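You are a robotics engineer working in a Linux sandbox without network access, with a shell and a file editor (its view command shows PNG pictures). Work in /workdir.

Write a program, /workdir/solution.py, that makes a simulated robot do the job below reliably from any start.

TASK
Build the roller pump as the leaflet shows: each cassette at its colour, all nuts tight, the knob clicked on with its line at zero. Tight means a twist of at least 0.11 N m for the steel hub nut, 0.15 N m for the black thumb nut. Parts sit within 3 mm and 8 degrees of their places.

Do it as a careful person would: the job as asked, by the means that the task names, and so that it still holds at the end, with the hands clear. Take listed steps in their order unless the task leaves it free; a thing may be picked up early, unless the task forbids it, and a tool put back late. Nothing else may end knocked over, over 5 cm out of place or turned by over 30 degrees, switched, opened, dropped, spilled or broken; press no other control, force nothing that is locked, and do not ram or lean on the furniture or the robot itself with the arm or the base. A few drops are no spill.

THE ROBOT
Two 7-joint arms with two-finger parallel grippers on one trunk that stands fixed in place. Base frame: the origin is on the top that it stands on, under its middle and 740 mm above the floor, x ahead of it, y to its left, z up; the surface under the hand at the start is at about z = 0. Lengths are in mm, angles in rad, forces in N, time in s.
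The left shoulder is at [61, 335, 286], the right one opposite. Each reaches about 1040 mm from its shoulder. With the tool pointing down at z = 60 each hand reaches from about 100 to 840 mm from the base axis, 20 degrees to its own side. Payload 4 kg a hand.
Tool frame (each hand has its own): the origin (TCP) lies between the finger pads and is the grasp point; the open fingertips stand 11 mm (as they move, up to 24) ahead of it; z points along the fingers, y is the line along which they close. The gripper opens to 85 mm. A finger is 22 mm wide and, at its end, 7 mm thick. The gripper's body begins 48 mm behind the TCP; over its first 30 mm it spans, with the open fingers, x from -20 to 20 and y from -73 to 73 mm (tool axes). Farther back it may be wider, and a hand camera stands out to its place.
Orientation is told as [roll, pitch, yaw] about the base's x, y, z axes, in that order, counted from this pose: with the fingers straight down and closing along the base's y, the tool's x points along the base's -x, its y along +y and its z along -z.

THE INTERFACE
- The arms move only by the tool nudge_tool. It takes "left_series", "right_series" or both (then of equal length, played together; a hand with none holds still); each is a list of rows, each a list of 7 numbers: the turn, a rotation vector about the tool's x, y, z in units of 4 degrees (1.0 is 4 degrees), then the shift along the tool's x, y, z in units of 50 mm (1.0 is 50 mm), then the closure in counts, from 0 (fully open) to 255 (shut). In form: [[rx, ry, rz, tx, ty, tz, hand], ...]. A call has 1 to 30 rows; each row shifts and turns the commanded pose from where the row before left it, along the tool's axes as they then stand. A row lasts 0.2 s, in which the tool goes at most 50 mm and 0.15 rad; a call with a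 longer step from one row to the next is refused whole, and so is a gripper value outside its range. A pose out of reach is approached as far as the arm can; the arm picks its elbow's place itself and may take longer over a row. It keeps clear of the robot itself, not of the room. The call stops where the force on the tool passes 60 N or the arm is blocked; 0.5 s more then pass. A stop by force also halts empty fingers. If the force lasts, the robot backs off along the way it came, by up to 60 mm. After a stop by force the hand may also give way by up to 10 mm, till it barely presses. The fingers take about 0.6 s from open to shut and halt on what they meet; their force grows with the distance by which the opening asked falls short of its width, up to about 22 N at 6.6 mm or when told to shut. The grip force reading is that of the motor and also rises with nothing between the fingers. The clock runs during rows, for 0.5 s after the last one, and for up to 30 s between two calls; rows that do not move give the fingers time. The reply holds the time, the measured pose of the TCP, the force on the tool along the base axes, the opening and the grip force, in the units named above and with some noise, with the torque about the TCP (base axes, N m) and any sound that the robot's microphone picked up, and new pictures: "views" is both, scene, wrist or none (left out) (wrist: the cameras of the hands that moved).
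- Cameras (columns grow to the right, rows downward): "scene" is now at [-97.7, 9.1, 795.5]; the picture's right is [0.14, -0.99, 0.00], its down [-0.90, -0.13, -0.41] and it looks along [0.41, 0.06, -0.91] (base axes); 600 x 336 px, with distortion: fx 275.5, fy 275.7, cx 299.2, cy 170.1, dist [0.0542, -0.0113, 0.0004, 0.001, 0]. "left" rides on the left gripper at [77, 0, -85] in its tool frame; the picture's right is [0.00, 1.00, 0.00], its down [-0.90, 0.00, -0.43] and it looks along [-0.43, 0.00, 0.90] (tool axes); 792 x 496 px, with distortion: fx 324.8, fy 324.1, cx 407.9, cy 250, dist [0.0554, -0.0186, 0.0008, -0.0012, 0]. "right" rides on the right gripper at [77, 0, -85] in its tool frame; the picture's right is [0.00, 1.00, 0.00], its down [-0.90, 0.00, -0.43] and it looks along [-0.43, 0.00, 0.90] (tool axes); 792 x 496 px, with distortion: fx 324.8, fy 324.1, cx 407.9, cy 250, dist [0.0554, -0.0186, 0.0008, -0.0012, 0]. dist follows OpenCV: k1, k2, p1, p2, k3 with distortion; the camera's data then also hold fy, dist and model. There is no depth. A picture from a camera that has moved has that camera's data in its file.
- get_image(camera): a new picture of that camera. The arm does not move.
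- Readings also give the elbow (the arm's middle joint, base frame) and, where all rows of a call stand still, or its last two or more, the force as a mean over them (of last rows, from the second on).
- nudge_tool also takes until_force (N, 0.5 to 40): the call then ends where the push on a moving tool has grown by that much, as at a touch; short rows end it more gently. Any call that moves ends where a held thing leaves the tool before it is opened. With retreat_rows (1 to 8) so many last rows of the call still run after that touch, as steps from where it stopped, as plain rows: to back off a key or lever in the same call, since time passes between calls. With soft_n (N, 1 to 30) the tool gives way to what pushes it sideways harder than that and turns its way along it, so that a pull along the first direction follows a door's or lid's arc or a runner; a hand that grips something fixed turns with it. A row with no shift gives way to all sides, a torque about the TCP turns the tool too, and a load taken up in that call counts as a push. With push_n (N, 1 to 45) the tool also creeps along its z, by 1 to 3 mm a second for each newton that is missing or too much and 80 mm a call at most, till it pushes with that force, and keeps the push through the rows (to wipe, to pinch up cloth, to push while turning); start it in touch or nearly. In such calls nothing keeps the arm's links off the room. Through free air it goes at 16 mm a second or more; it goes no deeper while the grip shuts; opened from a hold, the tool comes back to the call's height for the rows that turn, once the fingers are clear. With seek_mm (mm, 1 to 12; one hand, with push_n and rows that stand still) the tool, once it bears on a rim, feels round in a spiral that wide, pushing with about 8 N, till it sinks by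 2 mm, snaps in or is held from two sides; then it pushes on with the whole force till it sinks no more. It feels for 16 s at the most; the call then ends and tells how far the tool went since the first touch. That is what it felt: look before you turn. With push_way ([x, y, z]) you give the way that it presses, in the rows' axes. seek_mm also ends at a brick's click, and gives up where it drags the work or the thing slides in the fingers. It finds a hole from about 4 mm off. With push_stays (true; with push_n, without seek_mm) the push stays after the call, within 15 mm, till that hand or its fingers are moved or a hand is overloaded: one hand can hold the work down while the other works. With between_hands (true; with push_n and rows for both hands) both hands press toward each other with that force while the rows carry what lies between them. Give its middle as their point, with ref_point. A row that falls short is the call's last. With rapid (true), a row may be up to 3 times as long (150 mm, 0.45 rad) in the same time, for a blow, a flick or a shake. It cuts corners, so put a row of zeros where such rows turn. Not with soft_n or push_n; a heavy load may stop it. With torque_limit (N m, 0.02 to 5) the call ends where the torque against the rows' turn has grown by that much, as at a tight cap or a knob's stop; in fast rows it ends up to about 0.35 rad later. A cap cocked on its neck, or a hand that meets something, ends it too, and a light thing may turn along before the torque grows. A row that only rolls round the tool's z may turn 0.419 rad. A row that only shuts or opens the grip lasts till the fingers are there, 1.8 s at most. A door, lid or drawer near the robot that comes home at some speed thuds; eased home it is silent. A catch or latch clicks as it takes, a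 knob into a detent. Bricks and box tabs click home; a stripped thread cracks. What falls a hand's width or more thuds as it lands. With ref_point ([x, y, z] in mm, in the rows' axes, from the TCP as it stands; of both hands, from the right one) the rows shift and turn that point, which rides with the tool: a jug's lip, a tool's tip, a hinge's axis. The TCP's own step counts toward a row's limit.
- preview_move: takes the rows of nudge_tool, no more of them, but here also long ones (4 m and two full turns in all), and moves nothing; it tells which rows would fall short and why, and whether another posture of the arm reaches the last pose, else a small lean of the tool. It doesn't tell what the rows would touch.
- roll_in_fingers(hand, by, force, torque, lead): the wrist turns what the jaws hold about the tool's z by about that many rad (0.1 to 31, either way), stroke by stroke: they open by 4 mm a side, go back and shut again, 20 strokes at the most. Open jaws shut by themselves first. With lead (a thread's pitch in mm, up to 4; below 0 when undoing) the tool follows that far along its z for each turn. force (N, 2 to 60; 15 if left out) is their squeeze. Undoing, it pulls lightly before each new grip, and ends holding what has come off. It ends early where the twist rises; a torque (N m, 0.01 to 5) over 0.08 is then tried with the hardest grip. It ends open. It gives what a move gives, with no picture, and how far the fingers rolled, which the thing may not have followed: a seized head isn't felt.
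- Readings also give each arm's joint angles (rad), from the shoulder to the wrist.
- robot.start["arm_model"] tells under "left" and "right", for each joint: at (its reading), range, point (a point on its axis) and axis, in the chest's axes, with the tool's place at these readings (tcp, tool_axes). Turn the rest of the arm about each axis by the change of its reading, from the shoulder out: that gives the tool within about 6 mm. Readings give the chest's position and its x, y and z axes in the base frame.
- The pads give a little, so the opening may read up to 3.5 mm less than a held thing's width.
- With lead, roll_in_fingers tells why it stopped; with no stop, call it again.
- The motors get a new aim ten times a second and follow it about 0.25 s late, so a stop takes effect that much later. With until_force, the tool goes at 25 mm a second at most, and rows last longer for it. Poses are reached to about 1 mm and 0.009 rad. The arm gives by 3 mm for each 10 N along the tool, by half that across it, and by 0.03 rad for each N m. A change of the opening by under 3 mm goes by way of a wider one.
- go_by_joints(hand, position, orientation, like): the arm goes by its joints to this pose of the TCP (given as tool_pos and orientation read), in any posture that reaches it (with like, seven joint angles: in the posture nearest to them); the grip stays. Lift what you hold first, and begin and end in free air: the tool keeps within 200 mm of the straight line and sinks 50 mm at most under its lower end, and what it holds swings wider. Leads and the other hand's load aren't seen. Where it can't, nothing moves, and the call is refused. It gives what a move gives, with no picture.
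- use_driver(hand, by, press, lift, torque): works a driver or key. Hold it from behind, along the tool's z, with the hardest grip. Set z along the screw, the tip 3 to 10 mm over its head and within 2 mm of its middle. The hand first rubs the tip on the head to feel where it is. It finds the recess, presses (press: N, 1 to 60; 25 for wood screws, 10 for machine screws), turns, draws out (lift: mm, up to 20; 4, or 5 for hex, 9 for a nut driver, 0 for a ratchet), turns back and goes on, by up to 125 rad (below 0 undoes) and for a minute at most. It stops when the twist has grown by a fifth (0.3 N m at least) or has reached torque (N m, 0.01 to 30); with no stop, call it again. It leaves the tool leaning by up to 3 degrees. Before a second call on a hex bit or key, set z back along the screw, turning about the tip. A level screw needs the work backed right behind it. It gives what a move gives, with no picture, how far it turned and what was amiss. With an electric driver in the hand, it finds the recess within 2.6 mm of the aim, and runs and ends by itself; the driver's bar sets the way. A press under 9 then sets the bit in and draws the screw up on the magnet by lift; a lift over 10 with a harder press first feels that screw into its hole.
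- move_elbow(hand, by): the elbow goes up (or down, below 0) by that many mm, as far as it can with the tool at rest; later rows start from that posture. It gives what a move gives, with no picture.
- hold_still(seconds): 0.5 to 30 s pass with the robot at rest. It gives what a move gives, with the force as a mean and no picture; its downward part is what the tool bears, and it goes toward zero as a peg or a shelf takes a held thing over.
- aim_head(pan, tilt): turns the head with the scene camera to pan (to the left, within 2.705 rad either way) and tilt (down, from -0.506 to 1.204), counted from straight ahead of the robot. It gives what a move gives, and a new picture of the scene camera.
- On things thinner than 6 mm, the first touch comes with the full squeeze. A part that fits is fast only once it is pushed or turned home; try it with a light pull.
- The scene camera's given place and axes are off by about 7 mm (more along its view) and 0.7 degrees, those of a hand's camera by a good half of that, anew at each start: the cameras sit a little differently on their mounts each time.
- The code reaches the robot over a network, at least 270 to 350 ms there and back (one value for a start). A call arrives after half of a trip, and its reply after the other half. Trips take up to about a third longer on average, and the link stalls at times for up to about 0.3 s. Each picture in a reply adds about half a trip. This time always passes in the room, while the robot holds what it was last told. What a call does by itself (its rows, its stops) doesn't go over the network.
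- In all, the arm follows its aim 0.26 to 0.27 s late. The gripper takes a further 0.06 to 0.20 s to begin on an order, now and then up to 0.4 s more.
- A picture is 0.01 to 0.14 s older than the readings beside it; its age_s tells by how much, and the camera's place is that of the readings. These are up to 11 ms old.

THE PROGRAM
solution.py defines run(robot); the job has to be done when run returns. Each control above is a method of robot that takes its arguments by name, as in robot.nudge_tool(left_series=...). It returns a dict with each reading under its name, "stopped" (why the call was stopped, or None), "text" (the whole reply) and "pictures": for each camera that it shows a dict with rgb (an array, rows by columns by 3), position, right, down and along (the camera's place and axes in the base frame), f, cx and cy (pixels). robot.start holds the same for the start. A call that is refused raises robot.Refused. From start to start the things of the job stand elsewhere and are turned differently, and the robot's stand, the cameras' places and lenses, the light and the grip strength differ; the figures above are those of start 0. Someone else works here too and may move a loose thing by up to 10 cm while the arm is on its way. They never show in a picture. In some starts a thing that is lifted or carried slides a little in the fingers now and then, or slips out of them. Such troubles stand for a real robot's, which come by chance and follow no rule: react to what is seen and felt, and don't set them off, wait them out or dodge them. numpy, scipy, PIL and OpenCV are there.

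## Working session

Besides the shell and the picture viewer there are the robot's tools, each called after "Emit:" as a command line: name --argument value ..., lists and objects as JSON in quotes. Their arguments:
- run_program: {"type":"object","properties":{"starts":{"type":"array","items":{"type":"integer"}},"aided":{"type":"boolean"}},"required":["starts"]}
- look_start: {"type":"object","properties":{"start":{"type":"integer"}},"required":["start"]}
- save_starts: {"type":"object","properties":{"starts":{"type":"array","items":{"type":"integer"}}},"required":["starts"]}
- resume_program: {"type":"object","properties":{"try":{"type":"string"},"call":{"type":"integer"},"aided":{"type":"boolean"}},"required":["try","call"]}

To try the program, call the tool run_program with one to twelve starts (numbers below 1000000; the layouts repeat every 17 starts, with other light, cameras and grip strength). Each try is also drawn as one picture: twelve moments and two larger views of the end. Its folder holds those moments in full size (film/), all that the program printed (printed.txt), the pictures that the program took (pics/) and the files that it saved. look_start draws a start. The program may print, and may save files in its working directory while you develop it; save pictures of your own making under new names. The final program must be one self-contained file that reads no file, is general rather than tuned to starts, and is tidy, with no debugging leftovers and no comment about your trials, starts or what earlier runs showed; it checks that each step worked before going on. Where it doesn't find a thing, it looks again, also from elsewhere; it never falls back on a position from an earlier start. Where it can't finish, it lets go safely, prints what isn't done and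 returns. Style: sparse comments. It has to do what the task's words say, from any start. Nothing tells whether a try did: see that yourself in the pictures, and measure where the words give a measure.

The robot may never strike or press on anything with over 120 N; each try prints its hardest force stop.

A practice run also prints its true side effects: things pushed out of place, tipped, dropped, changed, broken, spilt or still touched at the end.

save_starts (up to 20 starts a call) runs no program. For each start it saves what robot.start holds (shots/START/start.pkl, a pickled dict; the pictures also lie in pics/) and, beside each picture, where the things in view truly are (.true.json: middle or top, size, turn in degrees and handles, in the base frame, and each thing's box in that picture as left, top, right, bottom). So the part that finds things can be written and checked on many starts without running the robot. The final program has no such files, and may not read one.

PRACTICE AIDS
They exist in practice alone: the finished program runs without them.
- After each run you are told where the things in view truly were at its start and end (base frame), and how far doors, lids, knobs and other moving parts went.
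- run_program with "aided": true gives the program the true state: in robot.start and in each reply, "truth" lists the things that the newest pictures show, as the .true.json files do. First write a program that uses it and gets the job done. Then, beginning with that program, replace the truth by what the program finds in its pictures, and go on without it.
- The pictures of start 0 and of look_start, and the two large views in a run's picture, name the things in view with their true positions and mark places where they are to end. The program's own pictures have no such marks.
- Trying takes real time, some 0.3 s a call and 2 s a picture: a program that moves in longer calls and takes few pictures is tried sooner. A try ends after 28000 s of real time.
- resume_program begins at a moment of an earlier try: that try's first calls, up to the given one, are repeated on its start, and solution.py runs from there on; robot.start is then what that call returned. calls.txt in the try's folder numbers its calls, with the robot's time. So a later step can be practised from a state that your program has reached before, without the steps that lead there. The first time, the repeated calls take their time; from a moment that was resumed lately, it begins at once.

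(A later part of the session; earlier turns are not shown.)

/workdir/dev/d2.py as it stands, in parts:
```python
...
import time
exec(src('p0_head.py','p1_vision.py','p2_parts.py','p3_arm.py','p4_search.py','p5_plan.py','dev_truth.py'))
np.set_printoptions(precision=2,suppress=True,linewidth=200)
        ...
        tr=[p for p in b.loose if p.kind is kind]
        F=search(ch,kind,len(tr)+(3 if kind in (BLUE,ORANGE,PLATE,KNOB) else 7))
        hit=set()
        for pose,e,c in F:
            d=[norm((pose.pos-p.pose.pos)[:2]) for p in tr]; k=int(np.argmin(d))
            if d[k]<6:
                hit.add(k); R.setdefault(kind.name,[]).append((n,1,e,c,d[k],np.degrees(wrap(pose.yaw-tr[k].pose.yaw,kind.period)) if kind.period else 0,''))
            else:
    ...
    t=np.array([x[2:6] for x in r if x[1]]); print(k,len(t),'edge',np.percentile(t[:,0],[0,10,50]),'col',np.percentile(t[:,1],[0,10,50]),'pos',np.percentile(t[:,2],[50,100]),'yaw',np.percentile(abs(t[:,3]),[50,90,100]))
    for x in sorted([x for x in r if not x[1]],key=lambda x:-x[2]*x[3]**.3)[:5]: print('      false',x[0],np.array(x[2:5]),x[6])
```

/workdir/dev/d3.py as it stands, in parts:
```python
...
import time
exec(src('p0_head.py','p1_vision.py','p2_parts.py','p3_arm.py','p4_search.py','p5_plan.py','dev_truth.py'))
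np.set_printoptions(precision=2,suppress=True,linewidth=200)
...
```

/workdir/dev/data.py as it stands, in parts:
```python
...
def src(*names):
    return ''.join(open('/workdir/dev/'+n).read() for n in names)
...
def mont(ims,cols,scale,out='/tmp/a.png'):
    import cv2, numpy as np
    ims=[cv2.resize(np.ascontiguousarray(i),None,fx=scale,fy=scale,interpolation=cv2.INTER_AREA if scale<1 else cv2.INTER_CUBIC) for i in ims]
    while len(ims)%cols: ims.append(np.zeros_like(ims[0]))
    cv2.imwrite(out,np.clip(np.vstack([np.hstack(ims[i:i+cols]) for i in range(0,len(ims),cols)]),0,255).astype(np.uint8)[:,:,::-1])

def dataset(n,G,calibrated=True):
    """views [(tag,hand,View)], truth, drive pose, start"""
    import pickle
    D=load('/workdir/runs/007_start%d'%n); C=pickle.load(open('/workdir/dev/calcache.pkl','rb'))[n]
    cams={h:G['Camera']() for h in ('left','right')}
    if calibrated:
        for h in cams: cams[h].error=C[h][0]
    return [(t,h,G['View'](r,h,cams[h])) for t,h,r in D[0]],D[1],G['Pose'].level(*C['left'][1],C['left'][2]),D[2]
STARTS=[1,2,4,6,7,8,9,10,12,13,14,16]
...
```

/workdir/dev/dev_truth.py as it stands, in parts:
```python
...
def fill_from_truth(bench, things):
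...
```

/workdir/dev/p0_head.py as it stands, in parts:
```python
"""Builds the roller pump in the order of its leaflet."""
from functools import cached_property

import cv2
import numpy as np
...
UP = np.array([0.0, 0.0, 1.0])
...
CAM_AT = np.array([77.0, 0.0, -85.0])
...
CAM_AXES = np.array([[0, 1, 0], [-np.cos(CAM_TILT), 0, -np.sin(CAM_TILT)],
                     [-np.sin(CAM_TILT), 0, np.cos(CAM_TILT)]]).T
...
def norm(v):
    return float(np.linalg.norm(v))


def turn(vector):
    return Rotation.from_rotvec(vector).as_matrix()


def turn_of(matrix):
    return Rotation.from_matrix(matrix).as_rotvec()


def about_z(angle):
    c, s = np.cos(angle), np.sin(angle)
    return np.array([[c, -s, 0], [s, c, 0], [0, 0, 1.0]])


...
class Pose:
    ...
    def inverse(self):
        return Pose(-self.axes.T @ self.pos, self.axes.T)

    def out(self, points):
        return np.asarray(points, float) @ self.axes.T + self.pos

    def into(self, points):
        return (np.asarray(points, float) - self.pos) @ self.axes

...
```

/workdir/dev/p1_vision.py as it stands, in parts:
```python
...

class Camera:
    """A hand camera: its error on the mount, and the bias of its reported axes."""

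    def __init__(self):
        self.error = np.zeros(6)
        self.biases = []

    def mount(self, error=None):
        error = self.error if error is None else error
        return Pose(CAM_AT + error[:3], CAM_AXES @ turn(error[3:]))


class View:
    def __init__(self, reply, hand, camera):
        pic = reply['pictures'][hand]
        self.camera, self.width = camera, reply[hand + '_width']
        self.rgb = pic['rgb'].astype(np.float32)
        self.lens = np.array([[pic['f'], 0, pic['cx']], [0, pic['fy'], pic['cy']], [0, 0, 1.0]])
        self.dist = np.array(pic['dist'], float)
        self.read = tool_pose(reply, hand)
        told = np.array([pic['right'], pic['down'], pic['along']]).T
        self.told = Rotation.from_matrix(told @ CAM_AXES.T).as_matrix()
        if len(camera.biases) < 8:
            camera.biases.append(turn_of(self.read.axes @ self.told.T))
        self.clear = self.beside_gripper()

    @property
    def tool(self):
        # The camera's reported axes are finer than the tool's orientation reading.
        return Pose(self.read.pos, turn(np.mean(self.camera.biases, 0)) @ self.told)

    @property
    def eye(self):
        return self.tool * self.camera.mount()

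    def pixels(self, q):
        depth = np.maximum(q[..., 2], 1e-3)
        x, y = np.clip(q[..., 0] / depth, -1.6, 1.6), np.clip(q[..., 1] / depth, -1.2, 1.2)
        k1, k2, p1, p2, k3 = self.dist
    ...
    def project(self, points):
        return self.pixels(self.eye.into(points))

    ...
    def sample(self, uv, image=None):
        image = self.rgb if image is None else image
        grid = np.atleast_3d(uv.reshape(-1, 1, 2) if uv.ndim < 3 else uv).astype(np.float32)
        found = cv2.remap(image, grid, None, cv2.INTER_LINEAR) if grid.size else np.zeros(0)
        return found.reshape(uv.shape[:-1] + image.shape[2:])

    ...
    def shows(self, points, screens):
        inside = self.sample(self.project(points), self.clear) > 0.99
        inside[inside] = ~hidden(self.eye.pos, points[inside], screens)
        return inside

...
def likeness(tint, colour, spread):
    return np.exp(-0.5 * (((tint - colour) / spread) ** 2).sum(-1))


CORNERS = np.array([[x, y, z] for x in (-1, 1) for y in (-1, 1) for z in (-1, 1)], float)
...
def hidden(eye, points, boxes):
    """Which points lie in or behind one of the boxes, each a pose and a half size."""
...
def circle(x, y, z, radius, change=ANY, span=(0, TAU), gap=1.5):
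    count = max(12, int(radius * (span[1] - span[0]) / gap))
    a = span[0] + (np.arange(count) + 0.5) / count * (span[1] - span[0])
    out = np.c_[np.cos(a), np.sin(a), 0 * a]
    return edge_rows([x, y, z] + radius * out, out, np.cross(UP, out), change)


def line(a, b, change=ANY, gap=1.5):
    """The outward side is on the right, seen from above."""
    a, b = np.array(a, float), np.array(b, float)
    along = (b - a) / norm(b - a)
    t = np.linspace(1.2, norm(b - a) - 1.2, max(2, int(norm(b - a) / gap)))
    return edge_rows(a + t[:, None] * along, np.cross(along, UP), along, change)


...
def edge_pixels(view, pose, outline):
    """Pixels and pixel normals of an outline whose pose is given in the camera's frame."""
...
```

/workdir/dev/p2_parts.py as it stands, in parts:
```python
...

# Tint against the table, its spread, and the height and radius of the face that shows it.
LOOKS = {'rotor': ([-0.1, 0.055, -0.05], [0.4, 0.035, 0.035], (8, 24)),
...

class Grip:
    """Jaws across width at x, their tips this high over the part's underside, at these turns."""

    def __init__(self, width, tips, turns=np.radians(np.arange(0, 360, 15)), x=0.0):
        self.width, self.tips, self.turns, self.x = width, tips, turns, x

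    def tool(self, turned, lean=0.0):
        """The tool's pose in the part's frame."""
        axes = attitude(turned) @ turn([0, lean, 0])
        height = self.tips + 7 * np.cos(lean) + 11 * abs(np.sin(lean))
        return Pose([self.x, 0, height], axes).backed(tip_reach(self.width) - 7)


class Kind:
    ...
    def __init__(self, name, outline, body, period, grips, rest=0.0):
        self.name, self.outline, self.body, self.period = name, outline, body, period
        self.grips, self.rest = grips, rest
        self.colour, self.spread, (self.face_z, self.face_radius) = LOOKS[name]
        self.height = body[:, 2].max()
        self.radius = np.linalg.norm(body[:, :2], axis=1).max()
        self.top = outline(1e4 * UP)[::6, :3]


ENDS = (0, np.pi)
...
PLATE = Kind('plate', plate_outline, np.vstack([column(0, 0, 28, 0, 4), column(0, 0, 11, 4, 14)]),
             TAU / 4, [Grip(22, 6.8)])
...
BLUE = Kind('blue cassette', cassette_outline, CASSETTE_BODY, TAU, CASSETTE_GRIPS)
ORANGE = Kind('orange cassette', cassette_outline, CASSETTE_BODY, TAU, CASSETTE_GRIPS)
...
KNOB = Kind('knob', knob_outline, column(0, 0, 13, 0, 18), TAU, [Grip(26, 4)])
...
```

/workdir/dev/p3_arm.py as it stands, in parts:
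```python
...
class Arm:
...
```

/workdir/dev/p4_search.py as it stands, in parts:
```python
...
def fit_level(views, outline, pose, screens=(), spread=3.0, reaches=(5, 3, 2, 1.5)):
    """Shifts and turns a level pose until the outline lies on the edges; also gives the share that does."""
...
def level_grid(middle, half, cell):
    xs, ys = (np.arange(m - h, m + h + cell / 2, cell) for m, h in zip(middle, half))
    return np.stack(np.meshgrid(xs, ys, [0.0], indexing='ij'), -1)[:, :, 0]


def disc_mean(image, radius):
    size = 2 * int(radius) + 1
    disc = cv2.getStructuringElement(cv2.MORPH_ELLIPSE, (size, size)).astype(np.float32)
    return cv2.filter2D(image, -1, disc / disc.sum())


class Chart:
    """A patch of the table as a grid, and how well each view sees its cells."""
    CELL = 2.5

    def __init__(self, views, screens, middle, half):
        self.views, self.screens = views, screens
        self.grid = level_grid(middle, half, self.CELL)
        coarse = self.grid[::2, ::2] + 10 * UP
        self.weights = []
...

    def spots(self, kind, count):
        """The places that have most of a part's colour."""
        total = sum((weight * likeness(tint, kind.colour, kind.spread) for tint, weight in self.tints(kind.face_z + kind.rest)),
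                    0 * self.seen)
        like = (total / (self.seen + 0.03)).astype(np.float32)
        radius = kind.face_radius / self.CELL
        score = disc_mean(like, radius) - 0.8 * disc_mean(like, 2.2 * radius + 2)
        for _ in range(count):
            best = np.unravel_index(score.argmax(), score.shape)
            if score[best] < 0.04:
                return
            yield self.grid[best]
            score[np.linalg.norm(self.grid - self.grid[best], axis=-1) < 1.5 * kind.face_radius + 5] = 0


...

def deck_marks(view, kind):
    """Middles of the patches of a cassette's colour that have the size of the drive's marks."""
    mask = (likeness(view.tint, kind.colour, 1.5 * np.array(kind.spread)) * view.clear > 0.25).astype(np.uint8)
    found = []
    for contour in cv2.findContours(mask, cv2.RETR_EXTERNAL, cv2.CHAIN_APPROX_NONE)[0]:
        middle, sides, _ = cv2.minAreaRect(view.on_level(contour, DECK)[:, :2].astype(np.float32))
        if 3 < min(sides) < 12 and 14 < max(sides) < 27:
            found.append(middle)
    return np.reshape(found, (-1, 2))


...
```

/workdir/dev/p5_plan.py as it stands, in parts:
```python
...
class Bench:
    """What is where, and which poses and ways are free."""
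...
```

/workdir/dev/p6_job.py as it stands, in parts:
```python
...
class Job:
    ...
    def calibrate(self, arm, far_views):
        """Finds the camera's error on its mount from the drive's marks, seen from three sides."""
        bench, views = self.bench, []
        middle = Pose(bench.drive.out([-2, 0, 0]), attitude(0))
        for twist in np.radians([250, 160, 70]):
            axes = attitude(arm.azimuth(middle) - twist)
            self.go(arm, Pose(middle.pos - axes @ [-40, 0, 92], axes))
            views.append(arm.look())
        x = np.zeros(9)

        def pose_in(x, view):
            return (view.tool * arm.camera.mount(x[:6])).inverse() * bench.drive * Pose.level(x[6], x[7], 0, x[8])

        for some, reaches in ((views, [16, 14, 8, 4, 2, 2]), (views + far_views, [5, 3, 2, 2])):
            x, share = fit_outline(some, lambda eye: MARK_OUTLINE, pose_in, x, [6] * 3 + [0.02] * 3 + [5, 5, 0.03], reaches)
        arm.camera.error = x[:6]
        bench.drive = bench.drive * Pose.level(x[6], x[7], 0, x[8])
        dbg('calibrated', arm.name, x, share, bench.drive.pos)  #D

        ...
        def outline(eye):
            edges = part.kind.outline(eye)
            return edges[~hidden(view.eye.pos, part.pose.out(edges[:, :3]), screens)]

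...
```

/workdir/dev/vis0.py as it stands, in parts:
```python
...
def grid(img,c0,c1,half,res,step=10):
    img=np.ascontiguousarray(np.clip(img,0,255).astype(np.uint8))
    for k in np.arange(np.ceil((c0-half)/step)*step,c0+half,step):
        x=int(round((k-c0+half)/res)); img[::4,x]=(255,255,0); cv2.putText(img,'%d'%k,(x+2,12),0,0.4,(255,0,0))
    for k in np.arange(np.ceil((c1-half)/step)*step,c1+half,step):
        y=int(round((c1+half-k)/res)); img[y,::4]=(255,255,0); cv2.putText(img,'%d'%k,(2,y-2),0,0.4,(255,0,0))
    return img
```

View /tmp/a.png

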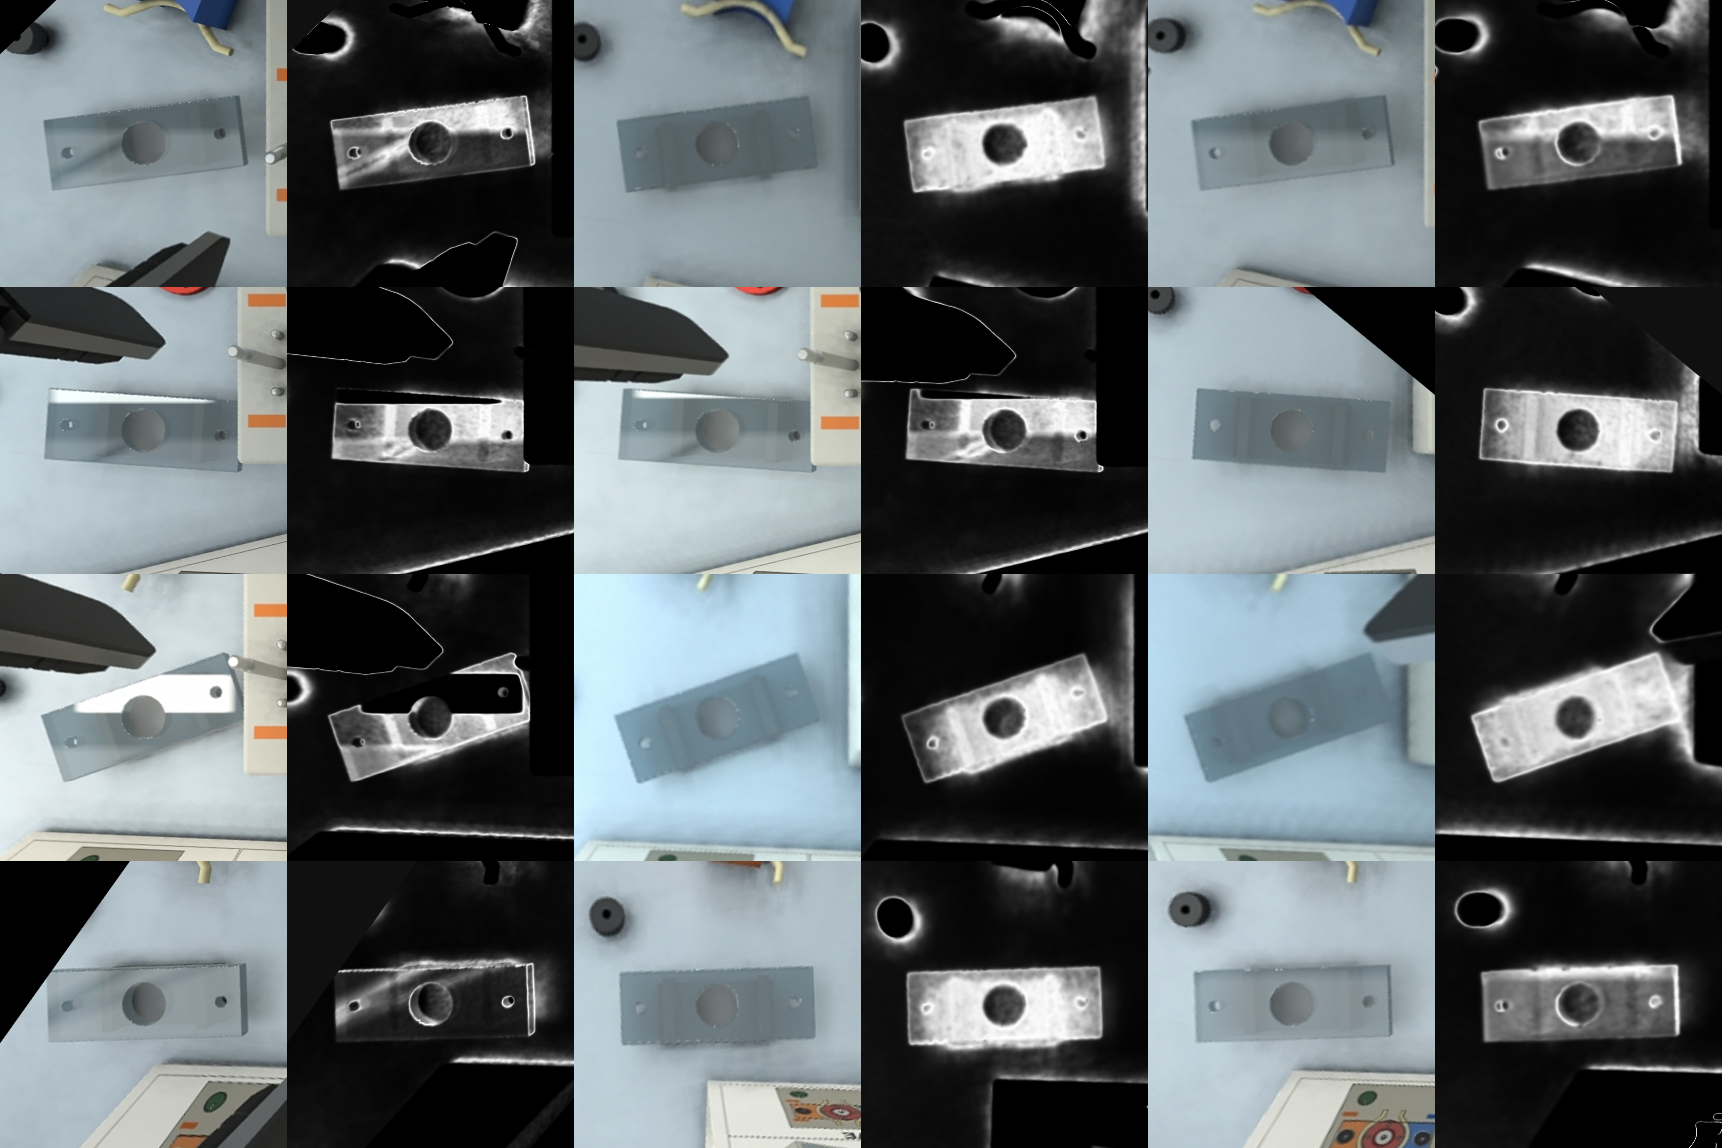

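```bash
cd /workdir/dev && python - <<'E'
s=open('p2_parts.py').read()
i=s.index('# Tint against'); j=s.index('class Grip')
s=s[:i]+'''# Tint against the table, its spread, and the height, radius and added half length of the face that shows it.
LOOKS = {'rotor': ([-0.1, 0.055, -0.05], [0.4, 0.035, 0.035], (8, 25, 0)),
         'roller': ([0.2, 0.065, -0.07], [0.16, 0.035, 0.035], (16, 6.5, 0)),
         'plate': ([-1.0, 1.1, -0.2], [0.45, 0.35, 0.15], (4, 25, 0)),
         'hub nut': ([0.0, 0.06, -0.06], [0.4, 0.035, 0.035], (14, 11, 0)),
         'thumb nut': ([-0.9, 0.04, -0.03], [0.25, 0.07, 0.07], (14, 11, 0)),
         'blue cassette': ([-0.45, -0.3, 0.44], [0.35, 0.2, 0.17], (30, 24, 0)),
         'orange cassette': ([-0.4, 0.58, -0.6], [0.35, 0.18, 0.24], (30, 24, 0)),
         'guard': ([-0.36, -0.025, 0.0], [0.18, 0.035, 0.03], (6, 25, 45)),
         'knob': ([-0.67, -0.26, -0.27], [0.25, 0.1, 0.1], (18, 11, 0))}


'''+s[j:]
s=s.replace("(self.face_z, self.face_radius) = LOOKS[name]","(self.face_z, self.face_radius, self.face_length) = LOOKS[name]")
s=s.replace("        self.top = outline(1e4 * UP)[::6, :3]\n","        self.top = outline(1e4 * UP)[::6, :3]\n        self.face = circle(0, 0, self.face_z, (0.8 if self.face_length else 0.55) * self.face_radius)[:, :3]\n")
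open('p2_parts.py','w').write(s)

s=open('p4_search.py').read()
i=s.index('def disc_mean'); j=s.index('class Chart')
s=s[:i]+s[j:]
i=s.index('    def spots'); j=s.index('def deck_marks')
s=s[:i]+'''    def spots(self, kind):
        """The places that have most of a part's colour, the best first."""
        like = 0 * self.seen
        for tint, weight in self.tints(kind.face_z + kind.rest):
            like += weight * likeness(tint, kind.colour, kind.spread) / (self.seen + 0.03)
        radius, score = kind.face_radius, 0 * self.seen
        half = self.CELL * np.ceil((1.5 * radius + 9 + kind.face_length) / self.CELL)
        for yaw in np.arange(0, np.pi, 0.15) if kind.face_length else [0]:
            x, y, _ = np.moveaxis(level_grid((0, 0), (half, half), self.CELL) @ about_z(yaw), -1, 0)
            away = np.hypot(np.maximum(np.abs(x) - kind.face_length, 0), y)
            face, around = away <= radius, (away > radius + 3) & (away <= 1.5 * radius + 9)
            score = np.maximum(score, cv2.filter2D(like, -1, face / face.sum() - 0.8 * around / around.sum()))
        while score.max() > 0.08:
            spot = self.grid[np.unravel_index(score.argmax(), score.shape)]
            yield spot
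            score[np.linalg.norm(self.grid - spot, axis=-1) < 1.2 * radius + 5] = 0


def match(views, outline, pose, screens, reach, turns=(0.0,)):
    """The best of the poses within reach and at these turns, and how well its outline lies on edges."""
    shifts = level_grid((0, 0), (reach, reach), 1.5).reshape(-1, 3)
    best = -1.0, pose
    for turned in (Pose(pose.pos, about_z(t) @ pose.axes) for t in turns):
        total, count = np.zeros(len(shifts)), 8
        for view in views:
            edges = outline(turned.into(view.eye.pos))[::2]
            edges = edges[view.shows(turned.out(edges[:, :3]), screens)]
            if len(edges):
                uv, normal = edge_pixels(view, view.eye.inverse() * turned, edges)
                middle = turned.out(edges[:, :3].mean(0))
                ridges = view.sample(uv + (view.project(middle + shifts) - view.project(middle))[:, None], view.ridges)
                nx, ny = normal.T
                total += ridges[..., 0] @ (nx * nx - ny * ny) + ridges[..., 1] @ (2 * nx * ny)
                count += len(edges)
        if total.max() / count > best[0]:
            best = total.max() / count, Pose(turned.pos + shifts[total.argmax()], turned.axes)
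    return best


def locate(views, kind, guess, screens, reach):
    """A part's pose near a guess, and how sure that is by its edges and by its colour."""
    screens = [box for box in screens if any(hidden(v.eye.pos, guess.pos + CORNERS * (kind.radius + reach), [box]).any()
                                             for v in views)]
    pose = match(views, kind.outline, guess, screens, reach, np.arange(0, kind.period or 0.01, np.radians(7.5)))[1]
    pose = fit_level(views, kind.outline, pose, screens, reaches=(3, 2, 1.5))[0]
    face = pose.out(kind.face)
    tints = [view.sample(view.project(face), view.tint)[view.shows(face, screens)] for view in views]
    colours = [likeness(np.median(t, 0), kind.colour, kind.spread) for t in tints if len(t) > 4]
    return pose, match(views, kind.outline, pose, screens, 0)[0], max(colours, default=0.0)


def search(chart, kind, count):
    """Poses near the spots of a part's colour, each with how sure it is."""
    for spot in islice(chart.spots(kind), count):
        guess = Pose(spot + kind.rest * UP)
        worth = [view.shows(guess.out(kind.top), chart.screens).mean() ** 2 / norm(view.eye.pos - spot)
                 for view in chart.views]
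        views = [chart.views[i] for i in np.argsort(worth)[::-1][:3] if worth[i] > 0.4 * max(worth)]
        yield locate(views, kind, guess, chart.screens, 1.5 * round(kind.face_radius / 2.5))


'''+s[j:]
open('p4_search.py','w').write(s)
s=open('p0_head.py').read()
s=s.replace('import cached_property\n','import cached_property\nfrom itertools import islice\n',1)
open('p0_head.py','w').write(s)
s=open('p1_vision.py').read()
s=s.replace('''    @property
    def tool(self):
        # The camera's reported axes are finer than the tool's orientation reading.
        return Pose(self.read.pos, turn(np.mean(self.camera.biases, 0)) @ self.told)
''','''    @property
    def tool(self):
        # The camera's reported axes are finer than the tool's orientation reading.
        return Pose(self.read.pos, self.camera.bias @ self.told)
''')
s=s.replace('''            camera.biases.append(turn_of(self.read.axes @ self.told.T))
''','''            camera.biases.append(turn_of(self.read.axes @ self.told.T))
            camera.bias = turn(np.mean(camera.biases, 0))
''')
s=s.replace('''        self.error = np.zeros(6)
        self.biases = []

    def mount(self, error=None):
        error = self.error if error is None else error
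        return Pose(CAM_AT + error[:3], CAM_AXES @ turn(error[3:]))
''','''        self.mount = camera_mount(np.zeros(6))
        self.biases, self.bias = [], np.eye(3)
''')
s=s.replace('''class Camera:
    """A hand camera: its error on the mount, and the bias of its reported axes."""
''','''def camera_mount(error):
    return Pose(CAM_AT + error[:3], CAM_AXES @ turn(error[3:]))


class Camera:
    """A hand camera: its pose in the tool frame, and the bias of its reported axes."""
''')
s=s.replace('camera.mount()','camera.mount')
open('p1_vision.py','w').write(s)
for f in ('p4_search.py','p5_plan.py','p6_job.py'):
    s=open(f).read(); s=s.replace('camera.mount()','camera.mount').replace('arm.camera.mount(x[:6])','camera_mount(x[:6])').replace('arm.camera.error = x[:6]','arm.camera.mount = camera_mount(x[:6])'); open(f,'w').write(s)
s=open('data.py').read(); s=s.replace("cams[h].error=C[h][0]","cams[h].mount=G['camera_mount'](C[h][0])"); open('data.py','w').write(s)
s=open('d2.py').read()
s=s.replace("F=search(ch,kind,len(tr)+(3 if kind in (BLUE,ORANGE,PLATE,KNOB) else 7))","F=list(search(ch,kind,len(tr)+(1 if kind in (BLUE,ORANGE,PLATE,KNOB) else 5)))")
s=s.replace("for pose,e,c in F:","for rank,(pose,e,c) in enumerate(F):").replace("else 0,''))","else 0,rank))")
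s=s.replace("'pos',","'rank',max(x[6] for x in r if x[1]),'pos',")
s=s.replace("    for x in sorted([x for x in r if not","    for x in sorted([x for x in r if x[1]],key=lambda x:x[2]*x[3]**.3)[:3]: print('      true',x[0],np.array(x[2:6]),x[6])\n    for x in sorted([x for x in r if not")
open('d2.py','w').write(s)
E
(python d2.py 1 2 4 6 7 8 > /tmp/o1 2>&1 &  python d2.py 9 10 12 13 14 16 > /tmp/o2 2>&1; wait); cat /tmp/o1 /tmp/o2
```

```text
1 18.9s
2 22.8s
4 18.8s
6 15.9s
7 18.4s
8 15.3s
blue cassette 6 edge [0.78 0.79 0.8 ] col [0.78 0.84 0.94] rank 0 pos [0.27 0.88] yaw [0.12 0.39 0.4 ]
      true 6 [ 0.78  0.9   0.22 -0.38] 0
      true 7 [ 0.82  0.78  0.49 -0.14] 0
      true 2 [ 0.79  0.96  0.88 -0.4 ] 0
      false 7 [0.34 0.97 2.76] blue cassette[ 274. -218.]
      false 1 [0.29 0.99 1.98] blue cassette[ 189. -189.]
      false 8 [0.28 0.99 0.86] blue cassette[ 221. -182.]
      false 2 [0.27 0.96 3.  ] blue cassette[ 162. -297.]
      false 6 [0.27 0.88 1.82] blue cassette[ 157. -334.]
orange cassette 7 edge [0.68 0.7  0.74] col [0.68 0.8  0.95] rank 1 pos [0.46 0.95] yaw [0.31 0.44 0.53]
      true 2 [ 0.68  0.68  0.88 -0.53] 0
      true 6 [0.7  0.95 0.95 0.3 ] 0
      true 7 [ 0.71  0.99  0.46 -0.26] 0
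      false 2 [0.39 0.97 2.08] orange cassette[ 175. -464.]
      false 6 [0.36 0.96 2.76] orange cassette[   2. -459.]
      false 8 [0.33 0.97 2.33] orange cassette[  74. -205.]
      false 4 [0.33 0.93 2.74] orange cassette[ 175. -345.]
      false 7 [0.28 0.97 2.82] orange cassette[ 116. -206.]
plate 6 edge [0.74 0.75 0.77] col [0.7  0.74 0.86] rank 0 pos [0.48 0.77] yaw [0.61 2.17 2.24]
      true 1 [ 0.76  0.7   0.47 -0.44] 0
      true 7 [0.74 0.88 0.24 2.24] 0
      true 8 [ 0.76  0.84  0.77 -2.1 ] 0
      false 7 [0.13 0.98 3.92] plate[385. 301.]
guard 6 edge [0.55 0.55 0.57] col [0.83 0.89 0.96] rank 1 pos [0.29 0.44] yaw [0.26 0.4  0.41]
      true 2 [ 0.55  0.98  0.21 -0.02] 0
      true 6 [ 0.55  0.95  0.29 -0.25] 0
      true 8 [ 0.55  0.97  0.3  -0.41] 1
      false 2 [0.38 0.86 2.87] guard[ 381. -375.]
      false 6 [0.36 0.99 3.57] guard[ 298. -272.]
      false 4 [0.32 0.99 3.7 ] guard[ 338. -360.]
      false 2 [0.31 0.96 2.88] guard[ 385. -324.]
      false 7 [0.33 0.82 3.77] guard[ 404. -230.]
rotor 6 edge [0.47 0.48 0.54] col [0.79 0.86 0.94] rank 0 pos [0.38 0.69] yaw [0.33 0.44 0.45]
      true 1 [ 0.47  0.94  0.69 -0.02] 0
      true 6 [0.5  0.98 0.45 0.36] 0
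      true 7 [0.52 0.98 0.31 0.02] 0
      false 8 [0.19 0.15 0.73] roller[267.  73.]
      false 1 [0.1  0.94 1.86] roller[ 98. 236.]
      false 1 [0.18 0.13 5.42] roller[364. 184.]
      false 8 [0.16 0.11 4.  ] roller[287. 172.]
      false 4 [  0.09   0.83 425.81] roller[-33. 574.]
knob 6 edge [0.56 0.56 0.63] col [0.96 0.96 0.99] rank 0 pos [0.51 0.82] yaw [1.09 2.43 2.91]
      true 1 [ 0.56  0.99  0.82 -2.91] 0
      true 7 [0.56 0.99 0.47 0.59] 0
      true 2 [ 0.61  0.99  0.15 -0.4 ] 0
      false 8 [0.32 0.92 3.18] knob[306. 223.]
      false 7 [0.3  0.99 1.4 ] knob[313. 339.]
      false 2 [0.17 0.91 2.03] knob[477. 114.]
thumb nut 12 edge [0.71 0.74 0.77] col [0.88 0.9  0.97] rank 1 pos [0.37 1.03] yaw [0. 0. 0.]
      true 1 [0.71 0.88 0.4  0.  ] 1
      true 7 [0.74 0.89 0.33 0.  ] 1
      true 4 [0.75 0.92 0.26 0.  ] 1
      false 6 [  0.26   0.78 116.4 ] plate[47. 10.]
      false 8 [ 0.25  0.79 80.29] rotor[47. 16.]
      false 8 [ 0.27  0.53 96.69] roller[ 93. 361.]
      false 2 [  0.22   0.73 175.41] roller[49.  6.]
      false 1 [  0.22   0.71 121.39] roller[49. 14.]
hub nut 6 edge [0.45 0.47 0.51] col [0.85 0.88 0.93] rank 0 pos [0.41 1.14] yaw [0. 0. 0.]
      true 8 [0.45 0.95 1.14 0.  ] 0
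      true 1 [0.48 0.85 0.51 0.  ] 0
      true 6 [0.5  0.94 0.94 0.  ] 0
      false 7 [0.33 0.82 1.1 ] roller[273. 157.]
      false 4 [0.29 0.97 0.9 ] roller[307.  83.]
      false 4 [0.28 0.78 0.62] roller[318.   6.]
      false 7 [0.27 0.84 1.53] roller[275. 232.]
      false 6 [0.26 0.96 0.46] roller[318.  60.]
roller 24 edge [0.57 0.61 0.72] col [0.81 0.87 0.94] rank 5 pos [0.51 1.26] yaw [0. 0. 0.]
      true 8 [0.57 0.86 0.75 0.  ] 3
      true 1 [0.58 0.91 0.56 0.  ] 3
      true 7 [0.61 0.96 0.31 0.  ] 4
      false 8 [0.27 0.78 2.38] rotor[154. -42.]
      false 8 [ 0.14  0.95 99.67] roller[371.  73.]
      false 8 [0.14 0.58 3.22] rotor[134. -67.]
      false 6 [  0.12   0.98 416.4 ] rotor[-59. 547.]
      false 4 [  0.17   0.25 248.55] rotor[652.  84.]
9 22.0s
10 21.0s
12 19.6s
13 17.7s
14 17.4s
16 15.9s
blue cassette 7 edge [0.69 0.72 0.78] col [0.82 0.85 0.91] rank 1 pos [0.59 0.61] yaw [0.45 0.62 0.81]
      true 10 [ 0.69  0.91  0.43 -0.45] 1
      true 12 [ 0.75  0.82  0.61 -0.23] 0
      true 10 [ 0.74  0.91  0.5  -0.5 ] 0
      false 16 [0.39 0.91 2.28] blue cassette[ 252. -346.]
      false 13 [0.24 0.9  1.19] blue cassette[  74. -160.]
      false 14 [0.22 0.88 2.94] blue cassette[ 290. -250.]
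      false 12 [0.21 0.84 1.97] blue cassette[ 191. -313.]
      false 9 [ 0.25  0.51 12.66] blue cassette[ 291. -339.]
orange cassette 6 edge [0.72 0.72 0.74] col [0.57 0.68 0.89] rank 0 pos [0.42 0.87] yaw [0.32 0.53 0.65]
      true 12 [0.73 0.57 0.33 0.03] 0
      true 16 [0.73 0.79 0.87 0.65] 0
      true 14 [0.72 0.94 0.42 0.29] 0
      false 16 [0.42 0.95 2.24] orange cassette[ 129. -517.]
      false 13 [0.41 0.97 2.45] orange cassette[ 181. -219.]
      false 9 [0.39 0.84 2.55] orange cassette[ 139. -457.]
      false 12 [0.37 0.93 2.83] orange cassette[ 197. -466.]
      false 14 [0.33 1.   2.98] orange cassette[ 156. -386.]
plate 6 edge [0.66 0.68 0.72] col [0.8  0.87 0.96] rank 0 pos [0.36 0.72] yaw [0.35 0.62 0.69]
      true 12 [0.66 0.97 0.33 0.69] 0
      true 10 [ 0.71  0.93  0.72 -0.55] 0
      true 16 [0.71 0.97 0.36 0.11] 0
      false 12 [0.23 0.96 2.93] plate[ 94. 162.]
      false 13 [0.1  0.   3.31] plate[ 38. 108.]
guard 6 edge [0.55 0.56 0.59] col [0.89 0.9  0.92] rank 0 pos [0.46 0.64] yaw [0.28 0.46 0.52]
      true 14 [0.55 0.96 0.64 0.06] 0
      true 13 [ 0.58  0.92  0.13 -0.22] 0
      true 12 [0.58 0.98 0.59 0.34] 0
      false 12 [0.38 0.98 3.67] guard[ 318. -234.]
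      false 16 [0.35 0.97 2.21] guard[ 367. -337.]
      false 9 [0.35 0.99 3.61] guard[ 376. -350.]
      false 9 [0.35 0.88 3.72] guard[ 373. -421.]
      false 10 [0.34 0.91 2.08] guard[ 285. -367.]
rotor 6 edge [0.32 0.41 0.54] col [0.85 0.85 0.95] rank 0 pos [0.35 0.7 ] yaw [0.39 0.65 0.68]
      true 14 [ 0.32  0.93  0.7  -0.34] 0
      true 10 [0.5  1.   0.58 0.01] 0
      true 9 [0.52 0.97 0.25 0.45] 0
      false 14 [  0.1    0.87 252.83] orange cassette[ -89. -546.]
      false 14 [  0.09   0.81 287.53] rotor[-75. 432.]
      false 16 [  0.08   0.85 173.78] orange cassette[ -88. -567.]
      false 10 [  0.05   0.76 260.82] orange cassette[ -85. -535.]
      false 9 [  0.04   0.85 199.25] orange cassette[ -87. -555.]
knob 6 edge [0.56 0.58 0.62] col [0.93 0.94 0.98] rank 0 pos [0.42 0.81] yaw [2.75 3.58 3.8 ]
      true 10 [ 0.56  0.98  0.45 -3.36] 0
      true 12 [0.6  1.   0.55 1.74] 0
      true 13 [0.61 0.95 0.29 2.71] 0
      false 13 [0.28 0.89 0.58] knob[275. 277.]
      false 16 [ 0.3   0.42 14.77] knob[437. 124.]
      false 14 [0.21 0.9  3.3 ] knob[359. 216.]
      false 9 [0.19 0.97 2.88] knob[431. 154.]
thumb nut 12 edge [0.68 0.72 0.76] col [0.86 0.88 0.97] rank 1 pos [0.42 0.74] yaw [0. 0. 0.]
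      true 13 [0.68 0.86 0.74 0.  ] 1
      true 13 [0.72 0.93 0.44 0.  ] 0
      true 14 [0.76 0.87 0.39 0.  ] 1
      false 14 [ 0.27  0.94 54.19] plate[386. -12.]
      false 10 [ 0.27  0.67 38.91] roller[47.  5.]
      false 12 [  0.24   0.84 102.99] roller[386. -11.]
      false 9 [ 0.25  0.67 57.29] plate[48.  9.]
      false 13 [ 0.24  0.58 78.13] plate[49. 11.]
hub nut 6 edge [0.43 0.46 0.51] col [0.81 0.85 0.94] rank 0 pos [0.56 0.94] yaw [0. 0. 0.]
      true 12 [0.43 0.81 0.94 0.  ] 0
      true 13 [0.49 0.92 0.18 0.  ] 0
      true 10 [0.5  0.88 0.67 0.  ] 0
      false 16 [0.34 0.93 0.4 ] roller[350. 197.]
      false 12 [0.33 0.89 1.35] roller[321. 258.]
      false 9 [0.31 0.92 1.32] roller[280. 177.]
      false 10 [0.3  0.95 0.33] roller[88. 24.]
      false 16 [0.32 0.7  0.44] roller[296. -69.]
roller 24 edge [0.65 0.66 0.72] col [0.74 0.77 0.92] rank 5 pos [0.47 0.93] yaw [0. 0. 0.]
      true 13 [0.66 0.8  0.34 0.  ] 4
      true 9 [0.65 0.81 0.19 0.  ] 5
      true 9 [0.69 0.74 0.47 0.  ] 2
      false 14 [  0.23   0.39 149.89] thumb nut[ 627. -355.]
      false 13 [ 0.13  0.96 61.17] rotor[362. 136.]
      false 14 [ 0.13  0.88 35.07] thumb nut[ 496. -354.]
      false 14 [  0.13   0.95 228.36] rotor[-78.  33.]
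      false 16 [  0.11   0.92 232.2 ] plate[-76.  34.]
```

```bash
cd /workdir/dev && cat > d4.py <<'E'
from data import *
exec(src('p0_head.py','p1_vision.py','p2_parts.py','p3_arm.py','p4_search.py','p5_plan.py','dev_truth.py'))
ims=[]
for n in STARTS:
    V,T,dr,S=dataset(n,globals(),True)
    class Rb: start=S
    b=Bench([Arm(Rb,'left'),Arm(Rb,'right')]); fill_from_truth(b,T)
    ch=Chart([v for t,h,v in V],b.screens(),(350,-70),(550,850))
    tot=sum(v.sample(v.project(ch.grid))*w[...,None] for v,w in zip(ch.views,ch.weights))/(ch.seen[...,None]+1e-4)
    im=np.ascontiguousarray(tot[::-1,::-1].astype(np.uint8))
    for y in range(-800,800,200): cv2.line(im,(int((780-y)/2.5),0),(int((780-y)/2.5),12 if y else 30),(255,255,0),1)
    for x in range(0,900,200): cv2.line(im,(0,int((900-x)/2.5)),(12,int((900-x)/2.5)),(255,255,0),1)
    cv2.putText(im,str(n),(20,30),0,1,(255,255,0),2)
    ims.append(im)
mont(ims,3,0.9)
E
python d4.py
```

```text
(no output)
```

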